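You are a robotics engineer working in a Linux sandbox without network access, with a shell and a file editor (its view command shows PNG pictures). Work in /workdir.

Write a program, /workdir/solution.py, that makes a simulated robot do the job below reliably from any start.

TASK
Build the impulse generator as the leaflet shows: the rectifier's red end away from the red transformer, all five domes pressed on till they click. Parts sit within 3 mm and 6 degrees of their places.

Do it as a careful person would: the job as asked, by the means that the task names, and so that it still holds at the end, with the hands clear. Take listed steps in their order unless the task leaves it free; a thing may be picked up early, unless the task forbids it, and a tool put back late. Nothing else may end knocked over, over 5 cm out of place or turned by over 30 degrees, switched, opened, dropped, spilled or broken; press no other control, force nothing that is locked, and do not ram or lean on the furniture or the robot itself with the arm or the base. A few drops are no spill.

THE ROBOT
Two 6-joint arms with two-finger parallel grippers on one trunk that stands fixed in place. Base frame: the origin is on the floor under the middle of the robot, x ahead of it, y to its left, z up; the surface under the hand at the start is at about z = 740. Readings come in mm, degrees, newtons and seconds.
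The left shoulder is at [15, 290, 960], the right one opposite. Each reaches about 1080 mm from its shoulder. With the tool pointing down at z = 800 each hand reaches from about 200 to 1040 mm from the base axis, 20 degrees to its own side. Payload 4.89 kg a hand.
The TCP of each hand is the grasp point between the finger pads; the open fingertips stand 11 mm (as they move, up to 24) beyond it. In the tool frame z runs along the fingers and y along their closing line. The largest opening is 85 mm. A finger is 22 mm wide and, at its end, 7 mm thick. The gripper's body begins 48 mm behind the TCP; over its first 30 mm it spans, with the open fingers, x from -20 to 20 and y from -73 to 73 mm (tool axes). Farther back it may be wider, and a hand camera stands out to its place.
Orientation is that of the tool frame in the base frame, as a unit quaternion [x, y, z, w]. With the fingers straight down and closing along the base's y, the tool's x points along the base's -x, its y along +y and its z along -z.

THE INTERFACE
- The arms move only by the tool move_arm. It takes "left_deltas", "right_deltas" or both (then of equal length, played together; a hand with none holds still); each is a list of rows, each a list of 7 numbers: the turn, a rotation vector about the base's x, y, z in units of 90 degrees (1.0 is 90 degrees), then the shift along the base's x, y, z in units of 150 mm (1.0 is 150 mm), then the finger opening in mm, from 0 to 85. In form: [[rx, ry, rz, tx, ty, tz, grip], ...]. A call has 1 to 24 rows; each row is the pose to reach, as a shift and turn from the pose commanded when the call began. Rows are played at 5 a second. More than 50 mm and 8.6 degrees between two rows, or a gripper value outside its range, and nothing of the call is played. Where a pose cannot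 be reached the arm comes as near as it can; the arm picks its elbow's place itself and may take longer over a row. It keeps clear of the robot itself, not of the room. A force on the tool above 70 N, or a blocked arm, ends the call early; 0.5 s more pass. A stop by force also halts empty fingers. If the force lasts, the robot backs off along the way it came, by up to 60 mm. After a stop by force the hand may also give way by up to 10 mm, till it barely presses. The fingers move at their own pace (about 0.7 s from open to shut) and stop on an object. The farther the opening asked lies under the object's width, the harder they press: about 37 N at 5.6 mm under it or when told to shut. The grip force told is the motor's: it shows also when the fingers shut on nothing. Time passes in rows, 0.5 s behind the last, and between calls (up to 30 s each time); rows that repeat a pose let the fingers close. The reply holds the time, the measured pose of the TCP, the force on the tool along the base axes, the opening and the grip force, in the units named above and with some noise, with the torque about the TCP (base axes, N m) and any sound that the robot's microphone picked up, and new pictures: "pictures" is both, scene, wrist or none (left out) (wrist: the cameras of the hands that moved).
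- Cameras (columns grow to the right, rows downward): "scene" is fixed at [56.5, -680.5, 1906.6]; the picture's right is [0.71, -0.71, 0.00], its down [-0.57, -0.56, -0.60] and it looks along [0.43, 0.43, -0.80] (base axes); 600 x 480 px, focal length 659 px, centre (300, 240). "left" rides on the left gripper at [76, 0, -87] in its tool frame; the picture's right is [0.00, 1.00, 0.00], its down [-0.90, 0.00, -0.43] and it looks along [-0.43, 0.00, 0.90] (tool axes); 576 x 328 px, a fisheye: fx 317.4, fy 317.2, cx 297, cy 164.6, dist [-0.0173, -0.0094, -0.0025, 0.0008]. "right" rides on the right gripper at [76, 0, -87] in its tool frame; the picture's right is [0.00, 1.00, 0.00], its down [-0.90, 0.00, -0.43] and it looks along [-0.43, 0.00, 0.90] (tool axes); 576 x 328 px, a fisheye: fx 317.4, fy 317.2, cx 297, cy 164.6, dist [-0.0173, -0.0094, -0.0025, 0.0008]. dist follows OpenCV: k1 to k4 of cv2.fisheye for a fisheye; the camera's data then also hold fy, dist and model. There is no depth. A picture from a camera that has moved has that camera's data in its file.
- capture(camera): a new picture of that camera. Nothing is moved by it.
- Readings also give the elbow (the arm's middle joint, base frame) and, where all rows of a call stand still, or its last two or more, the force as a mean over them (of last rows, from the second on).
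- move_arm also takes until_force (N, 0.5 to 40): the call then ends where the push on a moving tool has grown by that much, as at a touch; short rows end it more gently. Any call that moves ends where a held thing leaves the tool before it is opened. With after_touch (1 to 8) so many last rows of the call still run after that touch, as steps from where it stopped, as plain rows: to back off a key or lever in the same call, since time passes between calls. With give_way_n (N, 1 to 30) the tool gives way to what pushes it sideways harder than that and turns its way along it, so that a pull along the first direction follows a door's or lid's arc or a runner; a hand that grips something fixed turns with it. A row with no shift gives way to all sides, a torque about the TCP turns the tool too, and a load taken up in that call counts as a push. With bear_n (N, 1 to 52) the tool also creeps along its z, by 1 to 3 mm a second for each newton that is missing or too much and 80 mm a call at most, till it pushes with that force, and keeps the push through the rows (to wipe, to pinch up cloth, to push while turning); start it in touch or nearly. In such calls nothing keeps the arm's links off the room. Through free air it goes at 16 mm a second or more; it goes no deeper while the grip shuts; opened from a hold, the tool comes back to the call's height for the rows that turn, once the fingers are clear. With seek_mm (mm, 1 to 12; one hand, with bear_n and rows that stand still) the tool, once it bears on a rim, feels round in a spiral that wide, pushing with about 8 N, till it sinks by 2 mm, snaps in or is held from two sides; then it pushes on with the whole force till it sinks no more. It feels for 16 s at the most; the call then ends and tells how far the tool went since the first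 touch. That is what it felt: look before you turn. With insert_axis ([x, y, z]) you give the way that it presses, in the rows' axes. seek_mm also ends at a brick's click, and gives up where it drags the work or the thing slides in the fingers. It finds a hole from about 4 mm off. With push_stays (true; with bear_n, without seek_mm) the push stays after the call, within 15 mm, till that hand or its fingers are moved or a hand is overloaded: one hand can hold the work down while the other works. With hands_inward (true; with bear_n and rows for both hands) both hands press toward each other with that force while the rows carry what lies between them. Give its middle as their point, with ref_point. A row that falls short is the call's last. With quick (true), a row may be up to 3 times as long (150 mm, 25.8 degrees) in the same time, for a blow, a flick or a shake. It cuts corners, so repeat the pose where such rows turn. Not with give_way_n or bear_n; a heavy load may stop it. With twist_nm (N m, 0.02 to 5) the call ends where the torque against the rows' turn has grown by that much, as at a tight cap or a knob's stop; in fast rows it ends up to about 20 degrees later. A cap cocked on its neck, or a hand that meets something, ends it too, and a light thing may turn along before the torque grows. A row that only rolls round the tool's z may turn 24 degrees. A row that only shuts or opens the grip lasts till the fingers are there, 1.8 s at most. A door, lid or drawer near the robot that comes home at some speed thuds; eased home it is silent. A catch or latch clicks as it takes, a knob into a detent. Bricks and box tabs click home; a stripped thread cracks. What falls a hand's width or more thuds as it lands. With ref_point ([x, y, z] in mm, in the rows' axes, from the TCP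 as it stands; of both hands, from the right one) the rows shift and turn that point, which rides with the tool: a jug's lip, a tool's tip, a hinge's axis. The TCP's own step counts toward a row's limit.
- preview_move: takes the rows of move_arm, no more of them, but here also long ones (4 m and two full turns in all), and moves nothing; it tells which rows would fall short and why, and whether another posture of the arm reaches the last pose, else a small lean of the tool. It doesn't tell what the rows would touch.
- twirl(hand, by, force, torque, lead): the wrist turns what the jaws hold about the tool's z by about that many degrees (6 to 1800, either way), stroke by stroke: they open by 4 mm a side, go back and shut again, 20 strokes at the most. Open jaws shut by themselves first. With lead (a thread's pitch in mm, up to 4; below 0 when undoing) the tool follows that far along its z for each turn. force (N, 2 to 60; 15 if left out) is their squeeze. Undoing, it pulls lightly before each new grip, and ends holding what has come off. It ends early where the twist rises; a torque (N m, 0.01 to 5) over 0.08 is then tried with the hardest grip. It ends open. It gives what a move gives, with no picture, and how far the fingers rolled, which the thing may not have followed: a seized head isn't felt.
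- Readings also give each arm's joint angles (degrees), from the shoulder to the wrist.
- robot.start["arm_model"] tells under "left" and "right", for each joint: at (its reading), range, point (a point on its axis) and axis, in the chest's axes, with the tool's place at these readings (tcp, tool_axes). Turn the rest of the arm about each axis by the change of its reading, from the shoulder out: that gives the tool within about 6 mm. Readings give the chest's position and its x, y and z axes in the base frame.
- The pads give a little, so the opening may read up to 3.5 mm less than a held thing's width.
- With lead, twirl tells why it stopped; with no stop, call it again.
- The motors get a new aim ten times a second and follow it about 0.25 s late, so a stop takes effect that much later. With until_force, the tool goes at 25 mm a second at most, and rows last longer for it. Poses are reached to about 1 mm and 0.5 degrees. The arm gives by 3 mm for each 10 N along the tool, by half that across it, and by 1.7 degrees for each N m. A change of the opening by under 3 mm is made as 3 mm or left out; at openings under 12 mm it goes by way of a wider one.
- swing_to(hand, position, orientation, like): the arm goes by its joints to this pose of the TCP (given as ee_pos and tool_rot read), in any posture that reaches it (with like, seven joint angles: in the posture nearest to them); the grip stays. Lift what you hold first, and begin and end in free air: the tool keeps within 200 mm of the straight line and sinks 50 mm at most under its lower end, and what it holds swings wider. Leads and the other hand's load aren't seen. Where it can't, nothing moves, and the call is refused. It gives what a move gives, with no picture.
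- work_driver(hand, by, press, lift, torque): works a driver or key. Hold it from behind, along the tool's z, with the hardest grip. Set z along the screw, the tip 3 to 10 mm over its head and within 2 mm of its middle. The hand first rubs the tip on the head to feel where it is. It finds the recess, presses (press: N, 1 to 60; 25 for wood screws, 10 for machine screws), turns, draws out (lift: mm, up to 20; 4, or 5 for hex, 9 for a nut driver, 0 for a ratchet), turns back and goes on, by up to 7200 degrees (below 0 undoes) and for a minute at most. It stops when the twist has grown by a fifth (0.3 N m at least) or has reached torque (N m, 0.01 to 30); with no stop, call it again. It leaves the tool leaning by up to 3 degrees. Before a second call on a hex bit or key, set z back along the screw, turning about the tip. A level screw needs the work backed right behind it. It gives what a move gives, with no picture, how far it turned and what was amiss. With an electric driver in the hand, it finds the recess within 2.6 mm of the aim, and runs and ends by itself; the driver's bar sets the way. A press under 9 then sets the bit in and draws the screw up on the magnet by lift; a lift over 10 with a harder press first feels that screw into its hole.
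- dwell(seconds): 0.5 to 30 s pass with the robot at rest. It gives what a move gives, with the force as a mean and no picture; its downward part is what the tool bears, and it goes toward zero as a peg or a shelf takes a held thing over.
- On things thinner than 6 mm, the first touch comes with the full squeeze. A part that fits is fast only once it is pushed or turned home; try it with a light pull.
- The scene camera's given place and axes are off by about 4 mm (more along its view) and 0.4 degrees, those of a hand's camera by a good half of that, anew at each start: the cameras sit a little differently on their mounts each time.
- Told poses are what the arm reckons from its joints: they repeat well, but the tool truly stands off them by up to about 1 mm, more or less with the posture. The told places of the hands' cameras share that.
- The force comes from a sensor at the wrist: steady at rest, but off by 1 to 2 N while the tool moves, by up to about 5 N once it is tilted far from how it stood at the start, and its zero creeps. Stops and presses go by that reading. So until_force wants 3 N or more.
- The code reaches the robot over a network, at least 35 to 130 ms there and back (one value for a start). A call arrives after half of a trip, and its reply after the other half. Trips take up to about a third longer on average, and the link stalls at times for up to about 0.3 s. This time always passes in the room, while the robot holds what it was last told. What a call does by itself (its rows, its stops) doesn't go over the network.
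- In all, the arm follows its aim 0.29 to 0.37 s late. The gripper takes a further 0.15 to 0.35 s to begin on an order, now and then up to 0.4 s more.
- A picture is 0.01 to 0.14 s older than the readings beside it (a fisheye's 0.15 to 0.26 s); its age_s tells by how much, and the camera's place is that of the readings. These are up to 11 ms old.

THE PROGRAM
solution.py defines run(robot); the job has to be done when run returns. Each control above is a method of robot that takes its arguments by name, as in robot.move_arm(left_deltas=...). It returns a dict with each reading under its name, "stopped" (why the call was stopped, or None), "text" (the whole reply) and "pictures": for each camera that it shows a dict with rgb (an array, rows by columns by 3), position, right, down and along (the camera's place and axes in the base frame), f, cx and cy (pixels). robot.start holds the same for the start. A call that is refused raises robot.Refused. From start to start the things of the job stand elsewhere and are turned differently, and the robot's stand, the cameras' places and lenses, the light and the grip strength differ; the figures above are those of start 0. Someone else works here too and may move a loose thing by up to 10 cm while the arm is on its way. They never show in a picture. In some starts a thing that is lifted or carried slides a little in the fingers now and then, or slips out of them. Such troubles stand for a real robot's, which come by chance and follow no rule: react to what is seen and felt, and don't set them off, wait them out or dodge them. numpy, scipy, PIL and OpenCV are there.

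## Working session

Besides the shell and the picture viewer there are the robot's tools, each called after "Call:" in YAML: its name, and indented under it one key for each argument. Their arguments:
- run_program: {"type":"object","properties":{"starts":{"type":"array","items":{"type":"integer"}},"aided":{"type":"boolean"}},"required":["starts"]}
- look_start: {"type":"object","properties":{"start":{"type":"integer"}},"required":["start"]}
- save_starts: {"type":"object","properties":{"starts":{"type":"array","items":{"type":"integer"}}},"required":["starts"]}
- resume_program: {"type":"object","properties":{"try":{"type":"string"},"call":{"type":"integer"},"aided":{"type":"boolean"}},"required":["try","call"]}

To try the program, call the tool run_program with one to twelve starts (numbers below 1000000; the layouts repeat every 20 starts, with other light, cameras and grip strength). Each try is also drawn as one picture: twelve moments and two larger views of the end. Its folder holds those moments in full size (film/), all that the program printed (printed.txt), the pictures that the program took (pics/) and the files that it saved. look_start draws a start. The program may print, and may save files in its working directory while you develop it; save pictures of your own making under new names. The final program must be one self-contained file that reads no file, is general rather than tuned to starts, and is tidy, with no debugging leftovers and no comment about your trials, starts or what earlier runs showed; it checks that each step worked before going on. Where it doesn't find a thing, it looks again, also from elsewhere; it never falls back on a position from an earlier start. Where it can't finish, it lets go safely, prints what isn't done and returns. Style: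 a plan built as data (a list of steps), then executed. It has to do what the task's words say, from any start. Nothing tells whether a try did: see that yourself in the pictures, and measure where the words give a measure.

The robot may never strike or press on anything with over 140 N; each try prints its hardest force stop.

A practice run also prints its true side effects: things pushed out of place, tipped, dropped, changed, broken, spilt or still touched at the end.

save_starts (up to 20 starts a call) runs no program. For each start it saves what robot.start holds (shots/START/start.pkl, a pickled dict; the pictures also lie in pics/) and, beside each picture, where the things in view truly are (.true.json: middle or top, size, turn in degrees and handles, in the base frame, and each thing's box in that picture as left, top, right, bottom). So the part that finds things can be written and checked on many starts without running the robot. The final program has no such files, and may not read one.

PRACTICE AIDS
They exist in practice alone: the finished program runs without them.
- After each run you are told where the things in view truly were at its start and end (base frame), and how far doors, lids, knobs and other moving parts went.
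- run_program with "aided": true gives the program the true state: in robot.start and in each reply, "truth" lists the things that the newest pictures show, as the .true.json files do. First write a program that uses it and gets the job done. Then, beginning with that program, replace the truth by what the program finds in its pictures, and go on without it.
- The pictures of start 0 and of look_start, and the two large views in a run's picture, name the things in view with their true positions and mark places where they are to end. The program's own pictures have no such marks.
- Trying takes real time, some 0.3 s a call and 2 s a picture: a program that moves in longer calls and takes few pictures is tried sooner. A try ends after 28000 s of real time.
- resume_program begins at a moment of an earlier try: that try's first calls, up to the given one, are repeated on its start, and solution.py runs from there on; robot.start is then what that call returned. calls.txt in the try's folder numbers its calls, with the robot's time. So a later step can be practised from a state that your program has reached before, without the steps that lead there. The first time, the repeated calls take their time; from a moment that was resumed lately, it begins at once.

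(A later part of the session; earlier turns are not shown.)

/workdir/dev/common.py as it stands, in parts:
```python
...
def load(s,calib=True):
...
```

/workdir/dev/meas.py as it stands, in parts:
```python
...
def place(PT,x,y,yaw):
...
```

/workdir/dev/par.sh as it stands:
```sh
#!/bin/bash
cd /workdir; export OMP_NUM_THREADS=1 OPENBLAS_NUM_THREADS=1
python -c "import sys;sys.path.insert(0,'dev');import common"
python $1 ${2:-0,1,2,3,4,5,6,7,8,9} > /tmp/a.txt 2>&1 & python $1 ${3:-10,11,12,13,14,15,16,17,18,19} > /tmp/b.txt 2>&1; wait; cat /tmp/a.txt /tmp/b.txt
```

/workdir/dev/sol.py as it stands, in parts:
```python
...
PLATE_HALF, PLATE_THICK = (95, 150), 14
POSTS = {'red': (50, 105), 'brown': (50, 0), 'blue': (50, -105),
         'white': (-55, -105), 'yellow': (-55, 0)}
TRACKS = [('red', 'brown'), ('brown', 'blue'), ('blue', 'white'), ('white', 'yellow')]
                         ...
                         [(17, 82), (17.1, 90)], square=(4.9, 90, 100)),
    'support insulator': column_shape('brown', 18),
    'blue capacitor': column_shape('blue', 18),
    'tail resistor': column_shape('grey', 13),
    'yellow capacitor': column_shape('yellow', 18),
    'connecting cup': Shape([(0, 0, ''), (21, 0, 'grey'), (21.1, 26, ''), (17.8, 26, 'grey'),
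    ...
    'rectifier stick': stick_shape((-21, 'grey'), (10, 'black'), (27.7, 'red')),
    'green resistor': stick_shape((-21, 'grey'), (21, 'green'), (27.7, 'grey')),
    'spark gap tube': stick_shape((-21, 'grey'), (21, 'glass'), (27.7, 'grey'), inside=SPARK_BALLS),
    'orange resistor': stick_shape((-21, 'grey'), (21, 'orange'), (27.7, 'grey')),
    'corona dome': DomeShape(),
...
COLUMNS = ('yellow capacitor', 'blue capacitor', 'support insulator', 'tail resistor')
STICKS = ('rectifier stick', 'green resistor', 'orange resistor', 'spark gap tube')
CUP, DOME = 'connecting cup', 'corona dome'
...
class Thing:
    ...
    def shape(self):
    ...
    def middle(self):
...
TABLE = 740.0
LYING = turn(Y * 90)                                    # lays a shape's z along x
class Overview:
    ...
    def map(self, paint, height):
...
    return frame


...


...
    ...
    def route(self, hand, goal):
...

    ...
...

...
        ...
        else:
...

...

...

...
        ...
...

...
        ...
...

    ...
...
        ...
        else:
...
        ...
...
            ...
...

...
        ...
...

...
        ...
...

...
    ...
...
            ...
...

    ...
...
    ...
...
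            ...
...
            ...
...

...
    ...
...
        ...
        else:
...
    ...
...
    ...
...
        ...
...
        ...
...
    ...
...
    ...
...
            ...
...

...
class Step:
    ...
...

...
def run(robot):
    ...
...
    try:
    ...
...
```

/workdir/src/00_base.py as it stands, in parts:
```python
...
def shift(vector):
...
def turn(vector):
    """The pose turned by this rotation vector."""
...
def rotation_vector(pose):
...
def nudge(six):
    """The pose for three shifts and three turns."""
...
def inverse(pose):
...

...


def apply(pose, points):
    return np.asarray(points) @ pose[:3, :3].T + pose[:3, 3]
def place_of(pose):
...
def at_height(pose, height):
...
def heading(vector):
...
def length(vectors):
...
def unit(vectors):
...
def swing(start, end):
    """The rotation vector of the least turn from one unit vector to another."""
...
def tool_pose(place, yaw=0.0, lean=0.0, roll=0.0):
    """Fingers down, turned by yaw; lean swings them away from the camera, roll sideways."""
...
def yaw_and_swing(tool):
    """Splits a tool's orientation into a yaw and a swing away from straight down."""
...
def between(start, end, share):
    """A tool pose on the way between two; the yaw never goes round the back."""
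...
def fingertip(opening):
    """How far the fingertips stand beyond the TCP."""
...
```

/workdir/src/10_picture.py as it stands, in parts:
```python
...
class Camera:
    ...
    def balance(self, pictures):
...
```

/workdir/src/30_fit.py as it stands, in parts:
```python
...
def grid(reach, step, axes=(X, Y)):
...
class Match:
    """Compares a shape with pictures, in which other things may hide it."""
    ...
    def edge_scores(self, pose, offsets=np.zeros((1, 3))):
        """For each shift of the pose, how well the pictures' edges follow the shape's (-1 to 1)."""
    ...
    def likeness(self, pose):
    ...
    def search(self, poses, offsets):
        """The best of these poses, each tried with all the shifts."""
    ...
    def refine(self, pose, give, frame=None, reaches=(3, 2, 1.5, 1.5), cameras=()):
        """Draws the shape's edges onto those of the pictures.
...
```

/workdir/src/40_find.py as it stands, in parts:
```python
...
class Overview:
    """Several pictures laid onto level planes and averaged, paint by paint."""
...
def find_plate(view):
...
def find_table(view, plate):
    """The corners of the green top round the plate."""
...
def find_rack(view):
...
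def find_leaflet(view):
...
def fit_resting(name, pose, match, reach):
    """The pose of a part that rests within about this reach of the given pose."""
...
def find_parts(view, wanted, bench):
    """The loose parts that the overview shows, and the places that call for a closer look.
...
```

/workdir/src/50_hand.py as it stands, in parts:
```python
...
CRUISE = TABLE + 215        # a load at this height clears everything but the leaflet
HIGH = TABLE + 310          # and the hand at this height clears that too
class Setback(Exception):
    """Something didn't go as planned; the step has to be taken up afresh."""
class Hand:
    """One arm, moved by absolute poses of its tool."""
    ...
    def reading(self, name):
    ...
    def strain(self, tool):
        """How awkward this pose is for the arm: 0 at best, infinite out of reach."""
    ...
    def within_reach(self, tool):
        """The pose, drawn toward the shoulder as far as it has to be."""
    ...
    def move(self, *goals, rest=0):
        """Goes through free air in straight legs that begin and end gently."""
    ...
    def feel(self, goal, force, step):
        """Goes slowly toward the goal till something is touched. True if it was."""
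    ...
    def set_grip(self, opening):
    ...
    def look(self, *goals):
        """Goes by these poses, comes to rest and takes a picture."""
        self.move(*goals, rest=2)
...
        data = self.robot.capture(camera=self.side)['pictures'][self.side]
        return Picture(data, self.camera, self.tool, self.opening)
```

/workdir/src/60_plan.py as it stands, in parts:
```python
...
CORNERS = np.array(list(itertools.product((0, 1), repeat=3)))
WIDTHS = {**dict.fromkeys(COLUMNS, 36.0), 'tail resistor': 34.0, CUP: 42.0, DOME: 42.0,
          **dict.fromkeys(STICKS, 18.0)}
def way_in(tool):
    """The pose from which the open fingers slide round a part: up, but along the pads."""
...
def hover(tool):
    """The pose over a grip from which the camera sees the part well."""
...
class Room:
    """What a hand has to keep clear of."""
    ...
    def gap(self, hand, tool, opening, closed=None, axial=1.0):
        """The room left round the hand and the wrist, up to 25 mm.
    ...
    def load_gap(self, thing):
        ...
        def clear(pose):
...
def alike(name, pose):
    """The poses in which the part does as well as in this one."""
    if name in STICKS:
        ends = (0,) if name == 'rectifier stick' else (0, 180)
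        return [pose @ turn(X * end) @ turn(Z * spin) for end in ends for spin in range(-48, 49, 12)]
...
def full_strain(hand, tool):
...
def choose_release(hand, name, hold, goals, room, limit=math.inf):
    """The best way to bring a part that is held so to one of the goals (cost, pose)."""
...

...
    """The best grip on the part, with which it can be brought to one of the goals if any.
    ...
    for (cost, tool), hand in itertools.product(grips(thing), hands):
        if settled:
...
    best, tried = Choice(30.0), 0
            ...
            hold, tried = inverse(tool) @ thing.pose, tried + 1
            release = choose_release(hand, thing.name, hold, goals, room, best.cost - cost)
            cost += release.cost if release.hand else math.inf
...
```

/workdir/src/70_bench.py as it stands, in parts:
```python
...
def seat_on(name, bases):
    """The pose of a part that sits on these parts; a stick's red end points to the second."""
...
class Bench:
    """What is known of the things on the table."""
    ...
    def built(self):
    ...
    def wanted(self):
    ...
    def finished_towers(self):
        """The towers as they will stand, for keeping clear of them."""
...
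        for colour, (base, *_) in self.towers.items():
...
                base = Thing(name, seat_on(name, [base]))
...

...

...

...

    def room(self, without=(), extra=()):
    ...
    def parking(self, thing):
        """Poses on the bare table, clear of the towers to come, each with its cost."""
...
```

```bash
cd /workdir && python - <<'E'
s=open('src/50_hand.py').read()
s=s.replace('''        self.move(*goals, rest=2)
        data''','''        self.move(*goals, rest=2)
        astray = length(place_of(self.tool) - place_of(self.aim)) > 1.2
        self.aim = between(self.aim, self.tool, 1.0 if astray else 0.4)
        data''')
open('src/50_hand.py','w').write(s)
s=open('src/60_plan.py').read()
s=s.replace("def choose_grip(hands, thing, room, goals=None, goal_room=None, settled=False):","def choose_grip(hands, thing, room, goals=None, settled=None):")
s=s.replace("""        turned = length(rotation_vector(tool @ inverse(hand.aim))) if settled else 0
        options.append((cost + full_strain(hand, tool) + turned / 100, hand, tool))""","""        if settled:
            cost += angle_between(tool, hand.aim) / 100 if hand is settled else 2
        options.append((cost + full_strain(hand, tool), hand, tool))""")
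s=s.replace("goals, goal_room, best.cost - cost)","goals, room, best.cost - cost)")
open('src/60_plan.py','w').write(s)
s=open('src/00_base.py').read()
s=s.replace('''def apply(pose, points):''','''def angle_between(first, second):
    return length(rotation_vector(first @ inverse(second)))


def apply(pose, points):''')
open('src/00_base.py','w').write(s)
s=open('src/70_bench.py').read()
s=s.replace('''        towers = []
        for colour, (base, *_) in self.towers.items():
            for name in (COLUMNS[0], CUP, DOME)[colour == 'red':]:
                base = Thing(name, seat_on(name, [base]))
                towers.append(base)
        return towers
''','''        parts, cups = [], {}
        for colour, (base, *_) in self.towers.items():
            for name in (CUP, DOME) if colour == 'red' else (COLUMNS[0], CUP, DOME):
                base = Thing(name, seat_on(name, [base]))
                parts.append(base)
            cups[colour] = parts[-2]
        return parts + [Thing(STICKS[0], seat_on(STICKS[0], [cups[colour] for colour in track]))
                        for track in TRACKS]

    def bases(self, posts):
        return [self.towers[colour][-1] for colour in posts]

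    def add(self, thing, posts):
        (self.bridges if thing.name in STICKS else self.towers[posts[0]]).append(thing)

    def match(self, thing, pictures, extra=()):
        others = [other for other in (*self.built, *self.loose, *extra)
                  if other is not thing and other.name != 'socket']
        return Match(thing.shape, pictures, others)
''')
open('src/70_bench.py','w').write(s)
E
cat > src/80_job.py <<'E'
# ------------------------------------------------------------------ the work

SWEEP = [(420, 400, -12), (420, 130, -12), (600, 130, -5), (790, 130, 6), (790, 400, 6), (600, 400, -5)]
PROBES = [[(0, 0, 0), (1.1, 0, 0), (-1.1, 0, 0), (0, 1.1, 0), (0, -1.1, 0)],
          [(0, 0, 3), (0, 0, -3), (1.4, 1.4, 0), (-1.4, -1.4, 0), (1.4, -1.4, 0), (-1.4, 1.4, 0)]]


def pad_frame(hold):
    """In the tool: a frame on the held part's axis between the pads, its z along that axis."""
    axis = unit(hold[:3, 2] * (1, 0, 1))
    frame = shift(place_of(hold) + hold[:3, 2] * ((8 * Z - place_of(hold)) @ hold[:3, 2]))
    frame[:3, :3] = np.column_stack([np.cross(Y, axis), Y, axis])
    return frame


def centred(hold):
    """The hold once the pads have pushed the part into their middle."""
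    frame = pad_frame(hold)
    squared = turn(swing(hold[:3, 2], frame[:3, 2]))
    return shift(place_of(frame) * (1, 0, 1)) @ squared @ shift(-place_of(frame)) @ hold


class Builder:
    def __init__(self, robot):
        self.hands = [Hand(robot, side) for side in ('left', 'right')]
        self.bench, self.sweeps = None, 0

    # ---- getting about

    def send_home(self, hand):
        if length(place_of(hand.aim) - place_of(hand.home)) > 30:
            hand.move(*(self.bench.room().route(hand, hand.home) if self.bench else [hand.home]))

    def route(self, hand, goal):
        """Gets the other hand out of the way and gives this hand's way to the goal."""
        for other in self.hands:
            if other is not hand:
                self.send_home(other)
        return self.bench.room().route(hand, goal) if self.bench else [goal]

    # ---- looking

    def sweep(self):
        """Pictures of the whole table, from other places at each call."""
        forward, yaw = [(0, 0), (50, 25), (-40, -25)][self.sweeps % 3]
        self.sweeps += 1
        pictures = []
        for hand in self.hands:
            self.send_home(hand)
        for hand in self.hands:
            hand.grip = 85.0
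            own = [hand.look(hand.within_reach(tool_pose((x + forward, y * hand.sign, HIGH), yaw, lean)))
                   for x, y, lean in SWEEP]
            if self.sweeps == 1:
                hand.camera.balance(own)
            pictures += own
            hand.move(hand.home)
        return pictures

    def set_up(self):
        """Finds the fixed things, and by the plate how the cameras sit on the hands."""
        pictures = []
        for _ in range(3):
            pictures += self.sweep()
            view = Overview(pictures)
            plate, leaflet = find_plate(view), find_leaflet(view)
            if plate and leaflet:
                break
        else:
            raise Setback('the plate or the leaflet is not to be seen')
        self.bench = Bench(plate, find_table(view, plate), leaflet, find_rack(view))
        for hand in self.hands:
            for yaw, height in ((70 * hand.sign, 235), (0, 205), (-70 * hand.sign, 235)):
                tool = tool_pose((*place_of(plate.pose)[:2], TABLE + height), yaw, -8)
                pictures.append(hand.look(*self.route(hand, hand.within_reach(tool))))
        plate.pose = Match(plate.shape, pictures, self.bench.towers['red']).refine(
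            plate.pose, (5, 5, 0, 0, 0, 3), reaches=(6, 4, 3, 2, 1.5, 1.5),
            cameras=[hand.camera for hand in self.hands])
        self.bench = Bench(plate, self.bench.table, leaflet, self.bench.rack)
        self.take_stock(pictures)

    def peer(self, place):
        """A picture of this place from as near as a hand gets, if any does."""
        room = self.bench.room()
        for height, yaw in itertools.product((160, 215), (0, 60, -60)):
            tools = [(hand, hand.within_reach(tool_pose((*place[:2], TABLE + height), yaw)))
                     for hand in self.hands]
            hand, tool = min(tools, key=lambda pair: length(place_of(pair[1]) - place)
                             + 10 * pair[0].strain(pair[1]))
            if full_strain(hand, tool) < math.inf and room.gap(hand, tool, 85) > 15:
                return [hand.look(*self.route(hand, tool))]
        return []

    def take_stock(self, pictures):
        """Finds the loose parts; looks closer where in doubt, and again where some are missing."""
        bench = self.bench
        for attempt in range(4):
            bench.loose, doubts = find_parts(Overview(pictures), bench.wanted, bench)
            if doubts and attempt % 2 == 0:
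                pictures = pictures + sum((self.peer(place) for place in doubts[:4]), [])
            elif len(bench.loose) < bench.wanted.total() and attempt < 2:
                pictures = pictures + self.sweep()
            else:
                break

    def look_closely(self, thing, picture):
        match = self.bench.match(thing, [picture])
        pose = max((fit_resting(thing.name, thing.pose, match, reach) for reach in (3, 12)),
                   key=match.likeness)
        if match.likeness(pose) < 0.4:
            raise Setback(f'the {thing.name} is not where it was')
        for height in (TABLE + 9, TABLE + PLATE_THICK + 9) if thing.name in STICKS else ():
            if abs(pose[2, 3] - height) < 2.5 and abs(pose[2, 2]) < 0.07:
                flat = shift((*place_of(pose)[:2], height)) @ turn(Z * heading(pose[:3, 2]))
                pose = match.refine(flat @ LYING, (2, 2, 0, 0, 0, 3), flat, (2, 1.5))
        thing.pose = pose

    def check_hold(self, hand, picture):
        """Sees how the part lies in the fingers by now."""
        name, tool = hand.load.name, picture.tool
        match, frame = Match(hand.load.shape, [picture]), tool @ pad_frame(hand.hold)
        spin = 0 if name in STICKS or name == DOME else 2
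        steady = match.refine(tool @ hand.hold, (0.8, 0.4, 0.5, 0.2, 0.4, spin), frame)
        trials = [frame @ turn(Y * tilt) @ inverse(frame) @ steady for tilt in range(-16, 17, 4)]
        slid = match.search(trials, grid(10, 1, (frame[:3, 0], frame[:3, 2])))
        slid = match.refine(slid, (3, 0.5, 3, 0.5, 4, 2 * spin), frame)
        pose = slid if match.edge_scores(slid) > match.edge_scores(steady) + 0.05 else steady
        if match.likeness(pose) < 0.3:
            raise Setback(f'the {name} is not to be seen in the fingers')
        hand.hold = inverse(tool) @ pose

    # ---- handling

    def pick(self, thing, goals):
        """Takes the part so that it can be brought to one of the goals. None if no hand can."""
        room, width = self.bench.room([thing]), WIDTHS[thing.name]
        choice = choose_grip(self.hands, thing, room, goals)
        for _ in range(3):
            if not choice.hand:
                return None
            hand = choice.hand
            hand.grip = choice.opening
            self.look_closely(thing, hand.look(*self.route(hand, hover(choice.tool))))
            choice = choose_grip(self.hands, thing, room, goals, settled=hand)
            if choice.hand is hand and angle_between(choice.tool, hand.aim) < 35:
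                break
        else:
            raise Setback(f'no steady grip on the {thing.name} was found')
        if hand.grip != choice.opening:
            hand.set_grip(choice.opening)
        hand.move(*self.route(hand, hover(choice.tool)))
        if hand.feel(way_in(choice.tool), 7, 10) or hand.feel(choice.tool, 7, 4):
            raise Setback(f'the fingers met something on their way to the {thing.name}')
        hand.set_grip(width - 8)
        if abs(hand.opening - width) > 3:
            hand.set_grip(choice.opening)
            raise Setback(f'the fingers missed the {thing.name}')
        self.bench.loose.remove(thing)
        hand.load, hand.hold = thing, centred(inverse(hand.tool) @ thing.pose)
        return hand

    def plan_release(self, hand, goals):
        choice = choose_release(hand, hand.load.name, hand.hold, goals, self.bench.room())
        if not choice.hand:
            raise Setback(f'the {hand.load.name} cannot be put down as it is held')
        return choice

    def lower(self, hand, tool):
        """Lets the held part down. True if it got as deep as this pose of the tool has it."""
        above = shift(Z * 22) @ tool
        hand.move(at_height(above, max(hand.aim[2, 3], above[2, 3])), above, rest=1)
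        touched = hand.feel(shift(Z * -6) @ tool, 5, 3)
        if abs(hand.opening - WIDTHS[hand.load.name]) > 4 or not touched:
            raise Setback(f'the {hand.load.name} met nothing where it was to stand')
        home = hand.tool[2, 3] - tool[2, 3] < 4
        hand.move(at_height(hand.aim, hand.tool[2, 3] if home else above[2, 3]), rest=1)
        return home

    def let_go(self, hand, choice):
        """Opens the fingers and backs off; gives the part and a picture of it."""
        thing, hand.load = hand.load, None
        thing.pose = choice.tool @ hand.hold
        hand.set_grip(choice.opening)
        return thing, hand.look(way_in(hand.aim), hover(hand.aim))

    def set_down(self, hand):
        """Puts the held part onto a free place on the table."""
        goals = self.bench.parking(hand.load)
        for _ in range(3):
            above = hover(self.plan_release(hand, goals).tool)
            picture = hand.look(*self.route(hand, above))
            self.check_hold(hand, picture)
            spot = (above @ hand.hold)[:2, 3]
            near = [length(pose[:2, 3] - spot) < 30 for _, pose in goals]
            choice = self.plan_release(hand, list(itertools.compress(goals, near)))
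            hand.move(*self.route(hand, hover(choice.tool)))
            if self.lower(hand, choice.tool):
                self.bench.loose.append(self.let_go(hand, choice)[0])
                return
            goals = [goal for goal, taken in zip(goals, near) if not taken]
        raise Setback(f'no free place for the {hand.load.name} was found')

    def move_aside(self, thing):
        hand = self.pick(thing, self.bench.parking(thing))
        if hand:
            self.set_down(hand)
        return bool(hand)

    def clear_the_way(self):
        """Moves the parts that the towers would stand on or shut in."""
        bench, towers = self.bench, self.bench.finished_towers()

        def cost(thing, extra=()):
            return choose_grip(self.hands, thing, bench.room([thing], extra)).cost

        site = Room([tower.hull for tower in towers])
        near = [thing for thing in bench.loose if site.tree.query(thing.middle)[0] < 110]
        blocking = [thing for thing in near
                    if site.load_gap(thing) < 10 or cost(thing, towers) > cost(thing) + 2]
        for thing in sorted(blocking, key=cost):
            self.move_aside(thing)

    def fetch(self, name, goals):
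        """Takes up a part of this name, after moving it or its neighbour if no grip will do."""
        for attempt in range(3):
            parts = [thing for thing in self.bench.loose if thing.name == name]
            if not parts:
                raise Setback(f'no {name} is to be seen')
            thing = min(parts, key=lambda part: choose_grip(self.hands, part, self.bench.room([part]), goals).cost)
            hand = self.pick(thing, goals)
            if hand:
                return hand
            neighbours = sorted(self.bench.loose, key=lambda other: length(other.middle - thing.middle))
            any(self.move_aside(other) for other in neighbours[min(attempt, 1):3])
        raise Setback(f'the {name} cannot be gripped')

    def viewpoint(self, hand, tool):
        """A pose near this one from which the camera sees past the held part to its seat."""
        room, sides = self.bench.room(), [(-10, 65), (-10, -65)]
        back, across = unit(tool[:3, 0] * (1, 1, 0)), unit(tool[:3, 1] * (1, 1, 0))
        for height, (x, y) in itertools.product(
                (45, 70), sides if hand.load.name in STICKS else [(-25, 0), (0, 45), (0, -45)]):
            pose = shift(back * x + across * y + Z * height) @ tool
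            if (full_strain(hand, pose) < math.inf and room.gap(hand, pose, hand.opening) > 8
                    and room.load_gap(Thing(hand.load.name, pose @ hand.hold)) > 10):
                return pose
        return shift(Z * 45) @ tool

    # ---- the steps of the plan

    def fit(self, step):
        """Brings the step's part onto its post or posts."""
        bench, bases = self.bench, self.bench.bases(step.posts)

        def goals():
            return [(0.0, pose) for pose in alike(step.part, seat_on(step.part, bases))]

        hand = self.fetch(step.part, goals())
        for probes in PROBES:
            planned = self.plan_release(hand, goals()).tool
            picture = hand.look(*self.route(hand, self.viewpoint(hand, planned)))
            self.check_hold(hand, picture)
            held = Thing(step.part, picture.tool @ hand.hold)
            for base in bases:
                match = bench.match(base, [picture], [held])
                base.pose = match.refine(base.pose, (1.2, 1.2, 0, 0, 0, base.name in (*COLUMNS, CUP)))
            choice = self.plan_release(hand, [
                (angle_between(pose @ inverse(hand.hold), planned) / 20, pose) for _, pose in goals()])
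            hand.move(*self.route(hand, shift(Z * 45) @ choice.tool))
            hand.heard, pivot = '', shift(place_of(choice.tool @ hand.hold))
            if any(self.lower(hand, pivot @ nudge((x, y, 0, 0, 0, yaw)) @ inverse(pivot) @ choice.tool)
                   for x, y, yaw in probes):
                break
        else:
            raise Setback(f'the {step.part} does not go home')
        thing, picture = self.let_go(hand, choice)
        if not self.sits(step, [picture]):
            raise Setback(f'the {step.part} does not sit as it should')
        if 'snap' in hand.heard:
            bench.clicked.add(step.posts)

    def sits(self, step, pictures):
        """Whether the pictures show the step's part in its place; if so it counts as built."""
        bases = self.bench.bases(step.posts)
        thing = Thing(step.part, seat_on(step.part, bases))
        match = self.bench.match(thing, pictures)
        match.others = [other for other in match.others if step.part in STICKS or other not in bases]
        pose = fit_resting(step.part, thing.pose, match, 1.5)
        if match.likeness(pose) < 0.35 or length(place_of(pose) - place_of(thing.pose)) > 4:
            return False
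        self.bench.add(Thing(step.part, pose), step.posts)
        return True

    def press(self, step):
        """Presses a dome with the shut fingertips, harder and harder, till it clicks."""
        if step.posts in self.bench.clicked:
            return
        dome, = self.bench.bases(step.posts)
        room, top = self.bench.room([dome]), apply(dome.pose, Z * dome.shape.top)
        tools = [tool_pose(top, yaw, lean) @ shift(Z * -fingertip(0))
                 for yaw in range(-90, 91, 15) for lean in (0, 6, 12)]
        hand, tool = min(
            ((hand, tool) for hand in self.hands for tool in tools if room.gap(hand, tool, 0) > 8),
            key=lambda pair: full_strain(*pair) + length(yaw_and_swing(pair[1])[1]) / 6
            + 0.5 * (length(place_of(pair[0].aim) - top) > 200))
        hand.grip, hand.heard = 0.0, ''
        hand.move(*self.route(hand, hover(tool)))
        hand.set_grip(0)
        hand.move(shift(Z * 14) @ tool, rest=3)
        unloaded = hand.reading('wrist_force')
        if not hand.feel(shift(Z * -8) @ tool, 5, 3):
            raise Setback('the fingers found no dome to press')
        while ('snap' not in hand.heard and length(hand.reading('wrist_force') - unloaded) < 52
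               and hand.tool[2, 3] > tool[2, 3] - 6 and hand.aim[2, 3] > tool[2, 3] - 35):
            hand.move(shift(Z * -3.5) @ hand.aim, rest=1)
        hand.move(hover(tool))
        if 'snap' not in hand.heard:
            raise Setback('the dome did not click')
        self.bench.clicked.add(step.posts)

    # ---- going through with it

    def free_hands(self):
        """Puts down what is still held and lifts the hands clear."""
        for hand in self.hands:
            if hand.load and hand.opening < WIDTHS[hand.load.name] - 5:
                hand.load = None
            if hand.aim[2, 3] < CRUISE - 5:
                hand.move(way_in(hand.aim), at_height(way_in(hand.aim), max(CRUISE, hand.aim[2, 3] + 20)))
            if hand.load:
                self.set_down(hand)

    def carry_out(self, step):
        """Does the step; after a setback it sorts out the hands, looks round and tries again."""
        for attempt in range(6):
            try:
                if attempt:
                    self.free_hands()
                    pictures = self.sweep()
                    if step.action is Builder.fit and self.sits(step, pictures):
                        return self.take_stock(pictures)
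                    self.take_stock(pictures)
                if attempt or step is PLAN[0]:
                    self.clear_the_way()
                return step.action(self, step)
            except Setback as setback:
                print(f'{step}: {setback}')
        raise Setback('it was tried six times')

    def withdraw(self):
        self.free_hands()
        for hand in self.hands:
            self.send_home(hand)


@dataclass(frozen=True)
class Step:
    action: object
    part: str
    posts: tuple

    def __str__(self):
        return f'{self.action.__name__} the {self.part} at {" and ".join(self.posts)}'


PLAN = [
    Step(Builder.fit, 'support insulator', ('brown',)),
    Step(Builder.fit, 'blue capacitor', ('blue',)),
    Step(Builder.fit, 'tail resistor', ('white',)),
    Step(Builder.fit, 'yellow capacitor', ('yellow',)),
    *(Step(Builder.fit, CUP, (colour,)) for colour in POSTS),
    Step(Builder.fit, 'rectifier stick', ('red', 'brown')),
    Step(Builder.fit, 'green resistor', ('brown', 'blue')),
    Step(Builder.fit, 'spark gap tube', ('blue', 'white')),
    Step(Builder.fit, 'orange resistor', ('white', 'yellow')),
    *(Step(action, DOME, (colour,)) for colour in POSTS for action in (Builder.fit, Builder.press)),
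]


def run(robot):
    builder, left = Builder(robot), list(PLAN)
    try:
        builder.set_up()
        while left:
            builder.carry_out(left[0])
            left.pop(0)
    except (Setback, robot.Refused) as reason:
        print(f'Stopping: {reason}. Not done:', *left, sep='\n  ')
    try:
        builder.withdraw()
    except (Setback, robot.Refused) as reason:
        print(f'The hands are not clear: {reason}')
    if not left:
        print('The impulse generator is built.')
E
sed -i 's/        self.bridges, self.loose = \[\], \[\]/        self.bridges, self.loose, self.clicked = [], [], set()/' src/70_bench.py
cat > dev/t_plan.py <<'E'
from common import *
class R: pass
for s in map(int,sys.argv[1].split(',')):
    r=R(); r.start=pickle.load(open(f'shots/{s}/start.pkl','rb')); b=Builder(r); B=b.bench=pickle.load(open(f'dev/found{s}.pkl','rb')); B.clicked=set()
    d=load(s)
    for t in B.loose:
        for e in d['log']:
            if e['tag']=='close' and e['thing']['name']==t.name and length(t.middle-e['thing']['centre'])<15:
                try: b.look_closely(t,e['pic'])
                except Setback as x: print('  close',x)
                if length(t.middle-e['thing']['centre'])>2.2: print('  off',t.name,(t.middle-e['thing']['centre']).round(1))
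                break
    for h in b.hands: h.aim=h.home
    out=[]; t0=time.process_time()
    def pick(thing,goals):
        c=choose_grip(b.hands,thing,B.room([thing]),goals)
        if not c.hand: out.append(f'[no {thing.name[:4]}]'); return None
        h=c.hand; h.grip=c.opening
        try: B.room().route(h,hover(c.tool))
        except Setback: out.append('[noroute]')
        B.loose.remove(thing); h.load,h.hold=thing,centred(inverse(c.tool)@thing.pose); h.aim=c.tool
        out.append(f'{thing.name[:4]}:{h.side[0]}{c.cost:.1f}'); return h
    def rel(h,goals):
        c=b.plan_release(h,goals)
        try: B.room().route(h,hover(c.tool))
        except Setback: out.append('[noroute2]')
        t=h.load; t.pose=c.tool@h.hold; h.load=None; h.aim=h.home; return t
    def set_down(h): t=rel(h,B.parking(h.load)); B.loose.append(t); out.append(f'park{t.middle[:2].round()}')
    b.pick=pick; b.set_down=set_down
    try:
        b.clear_the_way(); out.append('|')
        for st in PLAN:
            if st.action is Builder.fit:
                g=[(0.,p) for p in alike(st.part,seat_on(st.part,B.bases(st.posts)))]
                h=b.fetch(st.part,g); B.add(rel(h,g),st.posts)
    except Setback as x: out.append(f'FAIL {x}')
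    print(s,f'{time.process_time()-t0:.0f}s',*out,flush=True)
E
timeout 570 dev/par.sh dev/t_plan.py 0,1,2 10,18,19
```

```text
  off rectifier stick [-0.9 -1.8 -3.8]
  off green resistor [ 0.1  0.2 -3.4]
  off corona dome [-2.1 -2.1  0. ]
0 56s spar:r1.8 park[ 530. -198.] | supp:l0.2 blue:r0.1 tail:l0.2 yell:l0.2 conn:l0.1 conn:r0.2 conn:r0.3 conn:l0.2 conn:l0.2 rect:r5.3 gree:r2.3 spar:r0.1 oran:r1.1 coro:r0.2 coro:r0.2 coro:r0.3 coro:r0.5 coro:r0.3
  off orange resistor [-0.1 -0.9 -3.8]
  off spark gap tube [ 1.   1.6 -3.9]
1 74s oran:r6.4 park[ 533. -146.] | supp:r0.2 blue:l3.6 tail:r0.1 yell:l0.3 conn:l0.1 conn:r0.1 conn:r0.2 conn:r0.2 conn:l0.2 rect:r1.2 gree:r0.6 spar:r4.4 oran:r0.6 coro:r0.2 coro:r0.2 coro:r0.4 coro:r0.5 coro:r0.9
  off spark gap tube [ 1.2 -0.6 -3.5]
2 51s rect:l1.3 park[431.  87.] spar:l4.1 park[644. 134.] | supp:l0.1 blue:r0.2 tail:r0.1 yell:l1.0 conn:r0.1 conn:l0.1 conn:r0.1 conn:l0.2 conn:l0.1 rect:r0.9 gree:l0.6 spar:r0.2 oran:r0.9 coro:r0.1 coro:r0.1 coro:r0.3 coro:r0.6 coro:r2.1
  off rectifier stick [ 0.4  1.8 -5.6]
  off green resistor [ 0.4  0.1 -3.1]
  off spark gap tube [ 0.9  0.2 -4.1]
  off corona dome [5.  0.5 0. ]
10 110s spar:r5.1 park[713. 153.] rect:r6.3 park[701.  47.] | supp:l0.1 blue:l0.1 tail:l0.1 yell:l0.8 conn:l0.1 conn:l0.1 conn:r0.1 conn:l0.1 conn:l0.1 rect:r0.5 gree:r4.1 spar:r0.3 oran:l0.7 coro:r0.1 coro:r0.1 coro:r0.3 coro:r0.3 coro:r1.6
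  off rectifier stick [ 1.4  0.4 -3.9]
  off green resistor [ 0.4  0.6 -3.2]
  off spark gap tube [ 0.2  1.2 -3.6]
18 76s spar:r3.6 park[549. 245.] gree:r4.2 park[383. -16.] rect:r4.7 park[ 596. -371.] | supp:l0.1 blue:l0.8 tail:l0.1 yell:l0.1 conn:l0.1 conn:l0.1 conn:l0.1 conn:l0.1 conn:r0.3 rect:r0.4 gree:r0.5 spar:r0.2 oran:r0.9 coro:r0.1 coro:r0.1 coro:l0.3 coro:r0.2 coro:r0.1
  off rectifier stick [ 1.3 -0.2 -3.9]
  off spark gap tube [ 1.9 -0.4 -3.3]
19 59s gree:r2.3 park[581.  72.] spar:r8.1 park[ 581. -383.] | supp:l0.3 blue:l3.2 tail:r0.2 yell:l0.2 conn:l0.2 conn:r0.2 conn:r0.3 conn:l0.2 conn:l3.9 [no rect] [no rect] gree:r0.1 park[581. -12.] [no rect] gree:r0.1 park[581. -12.] [no rect] gree:r0.1 park[581. -12.] FAIL the rectifier stick cannot be gripped
```

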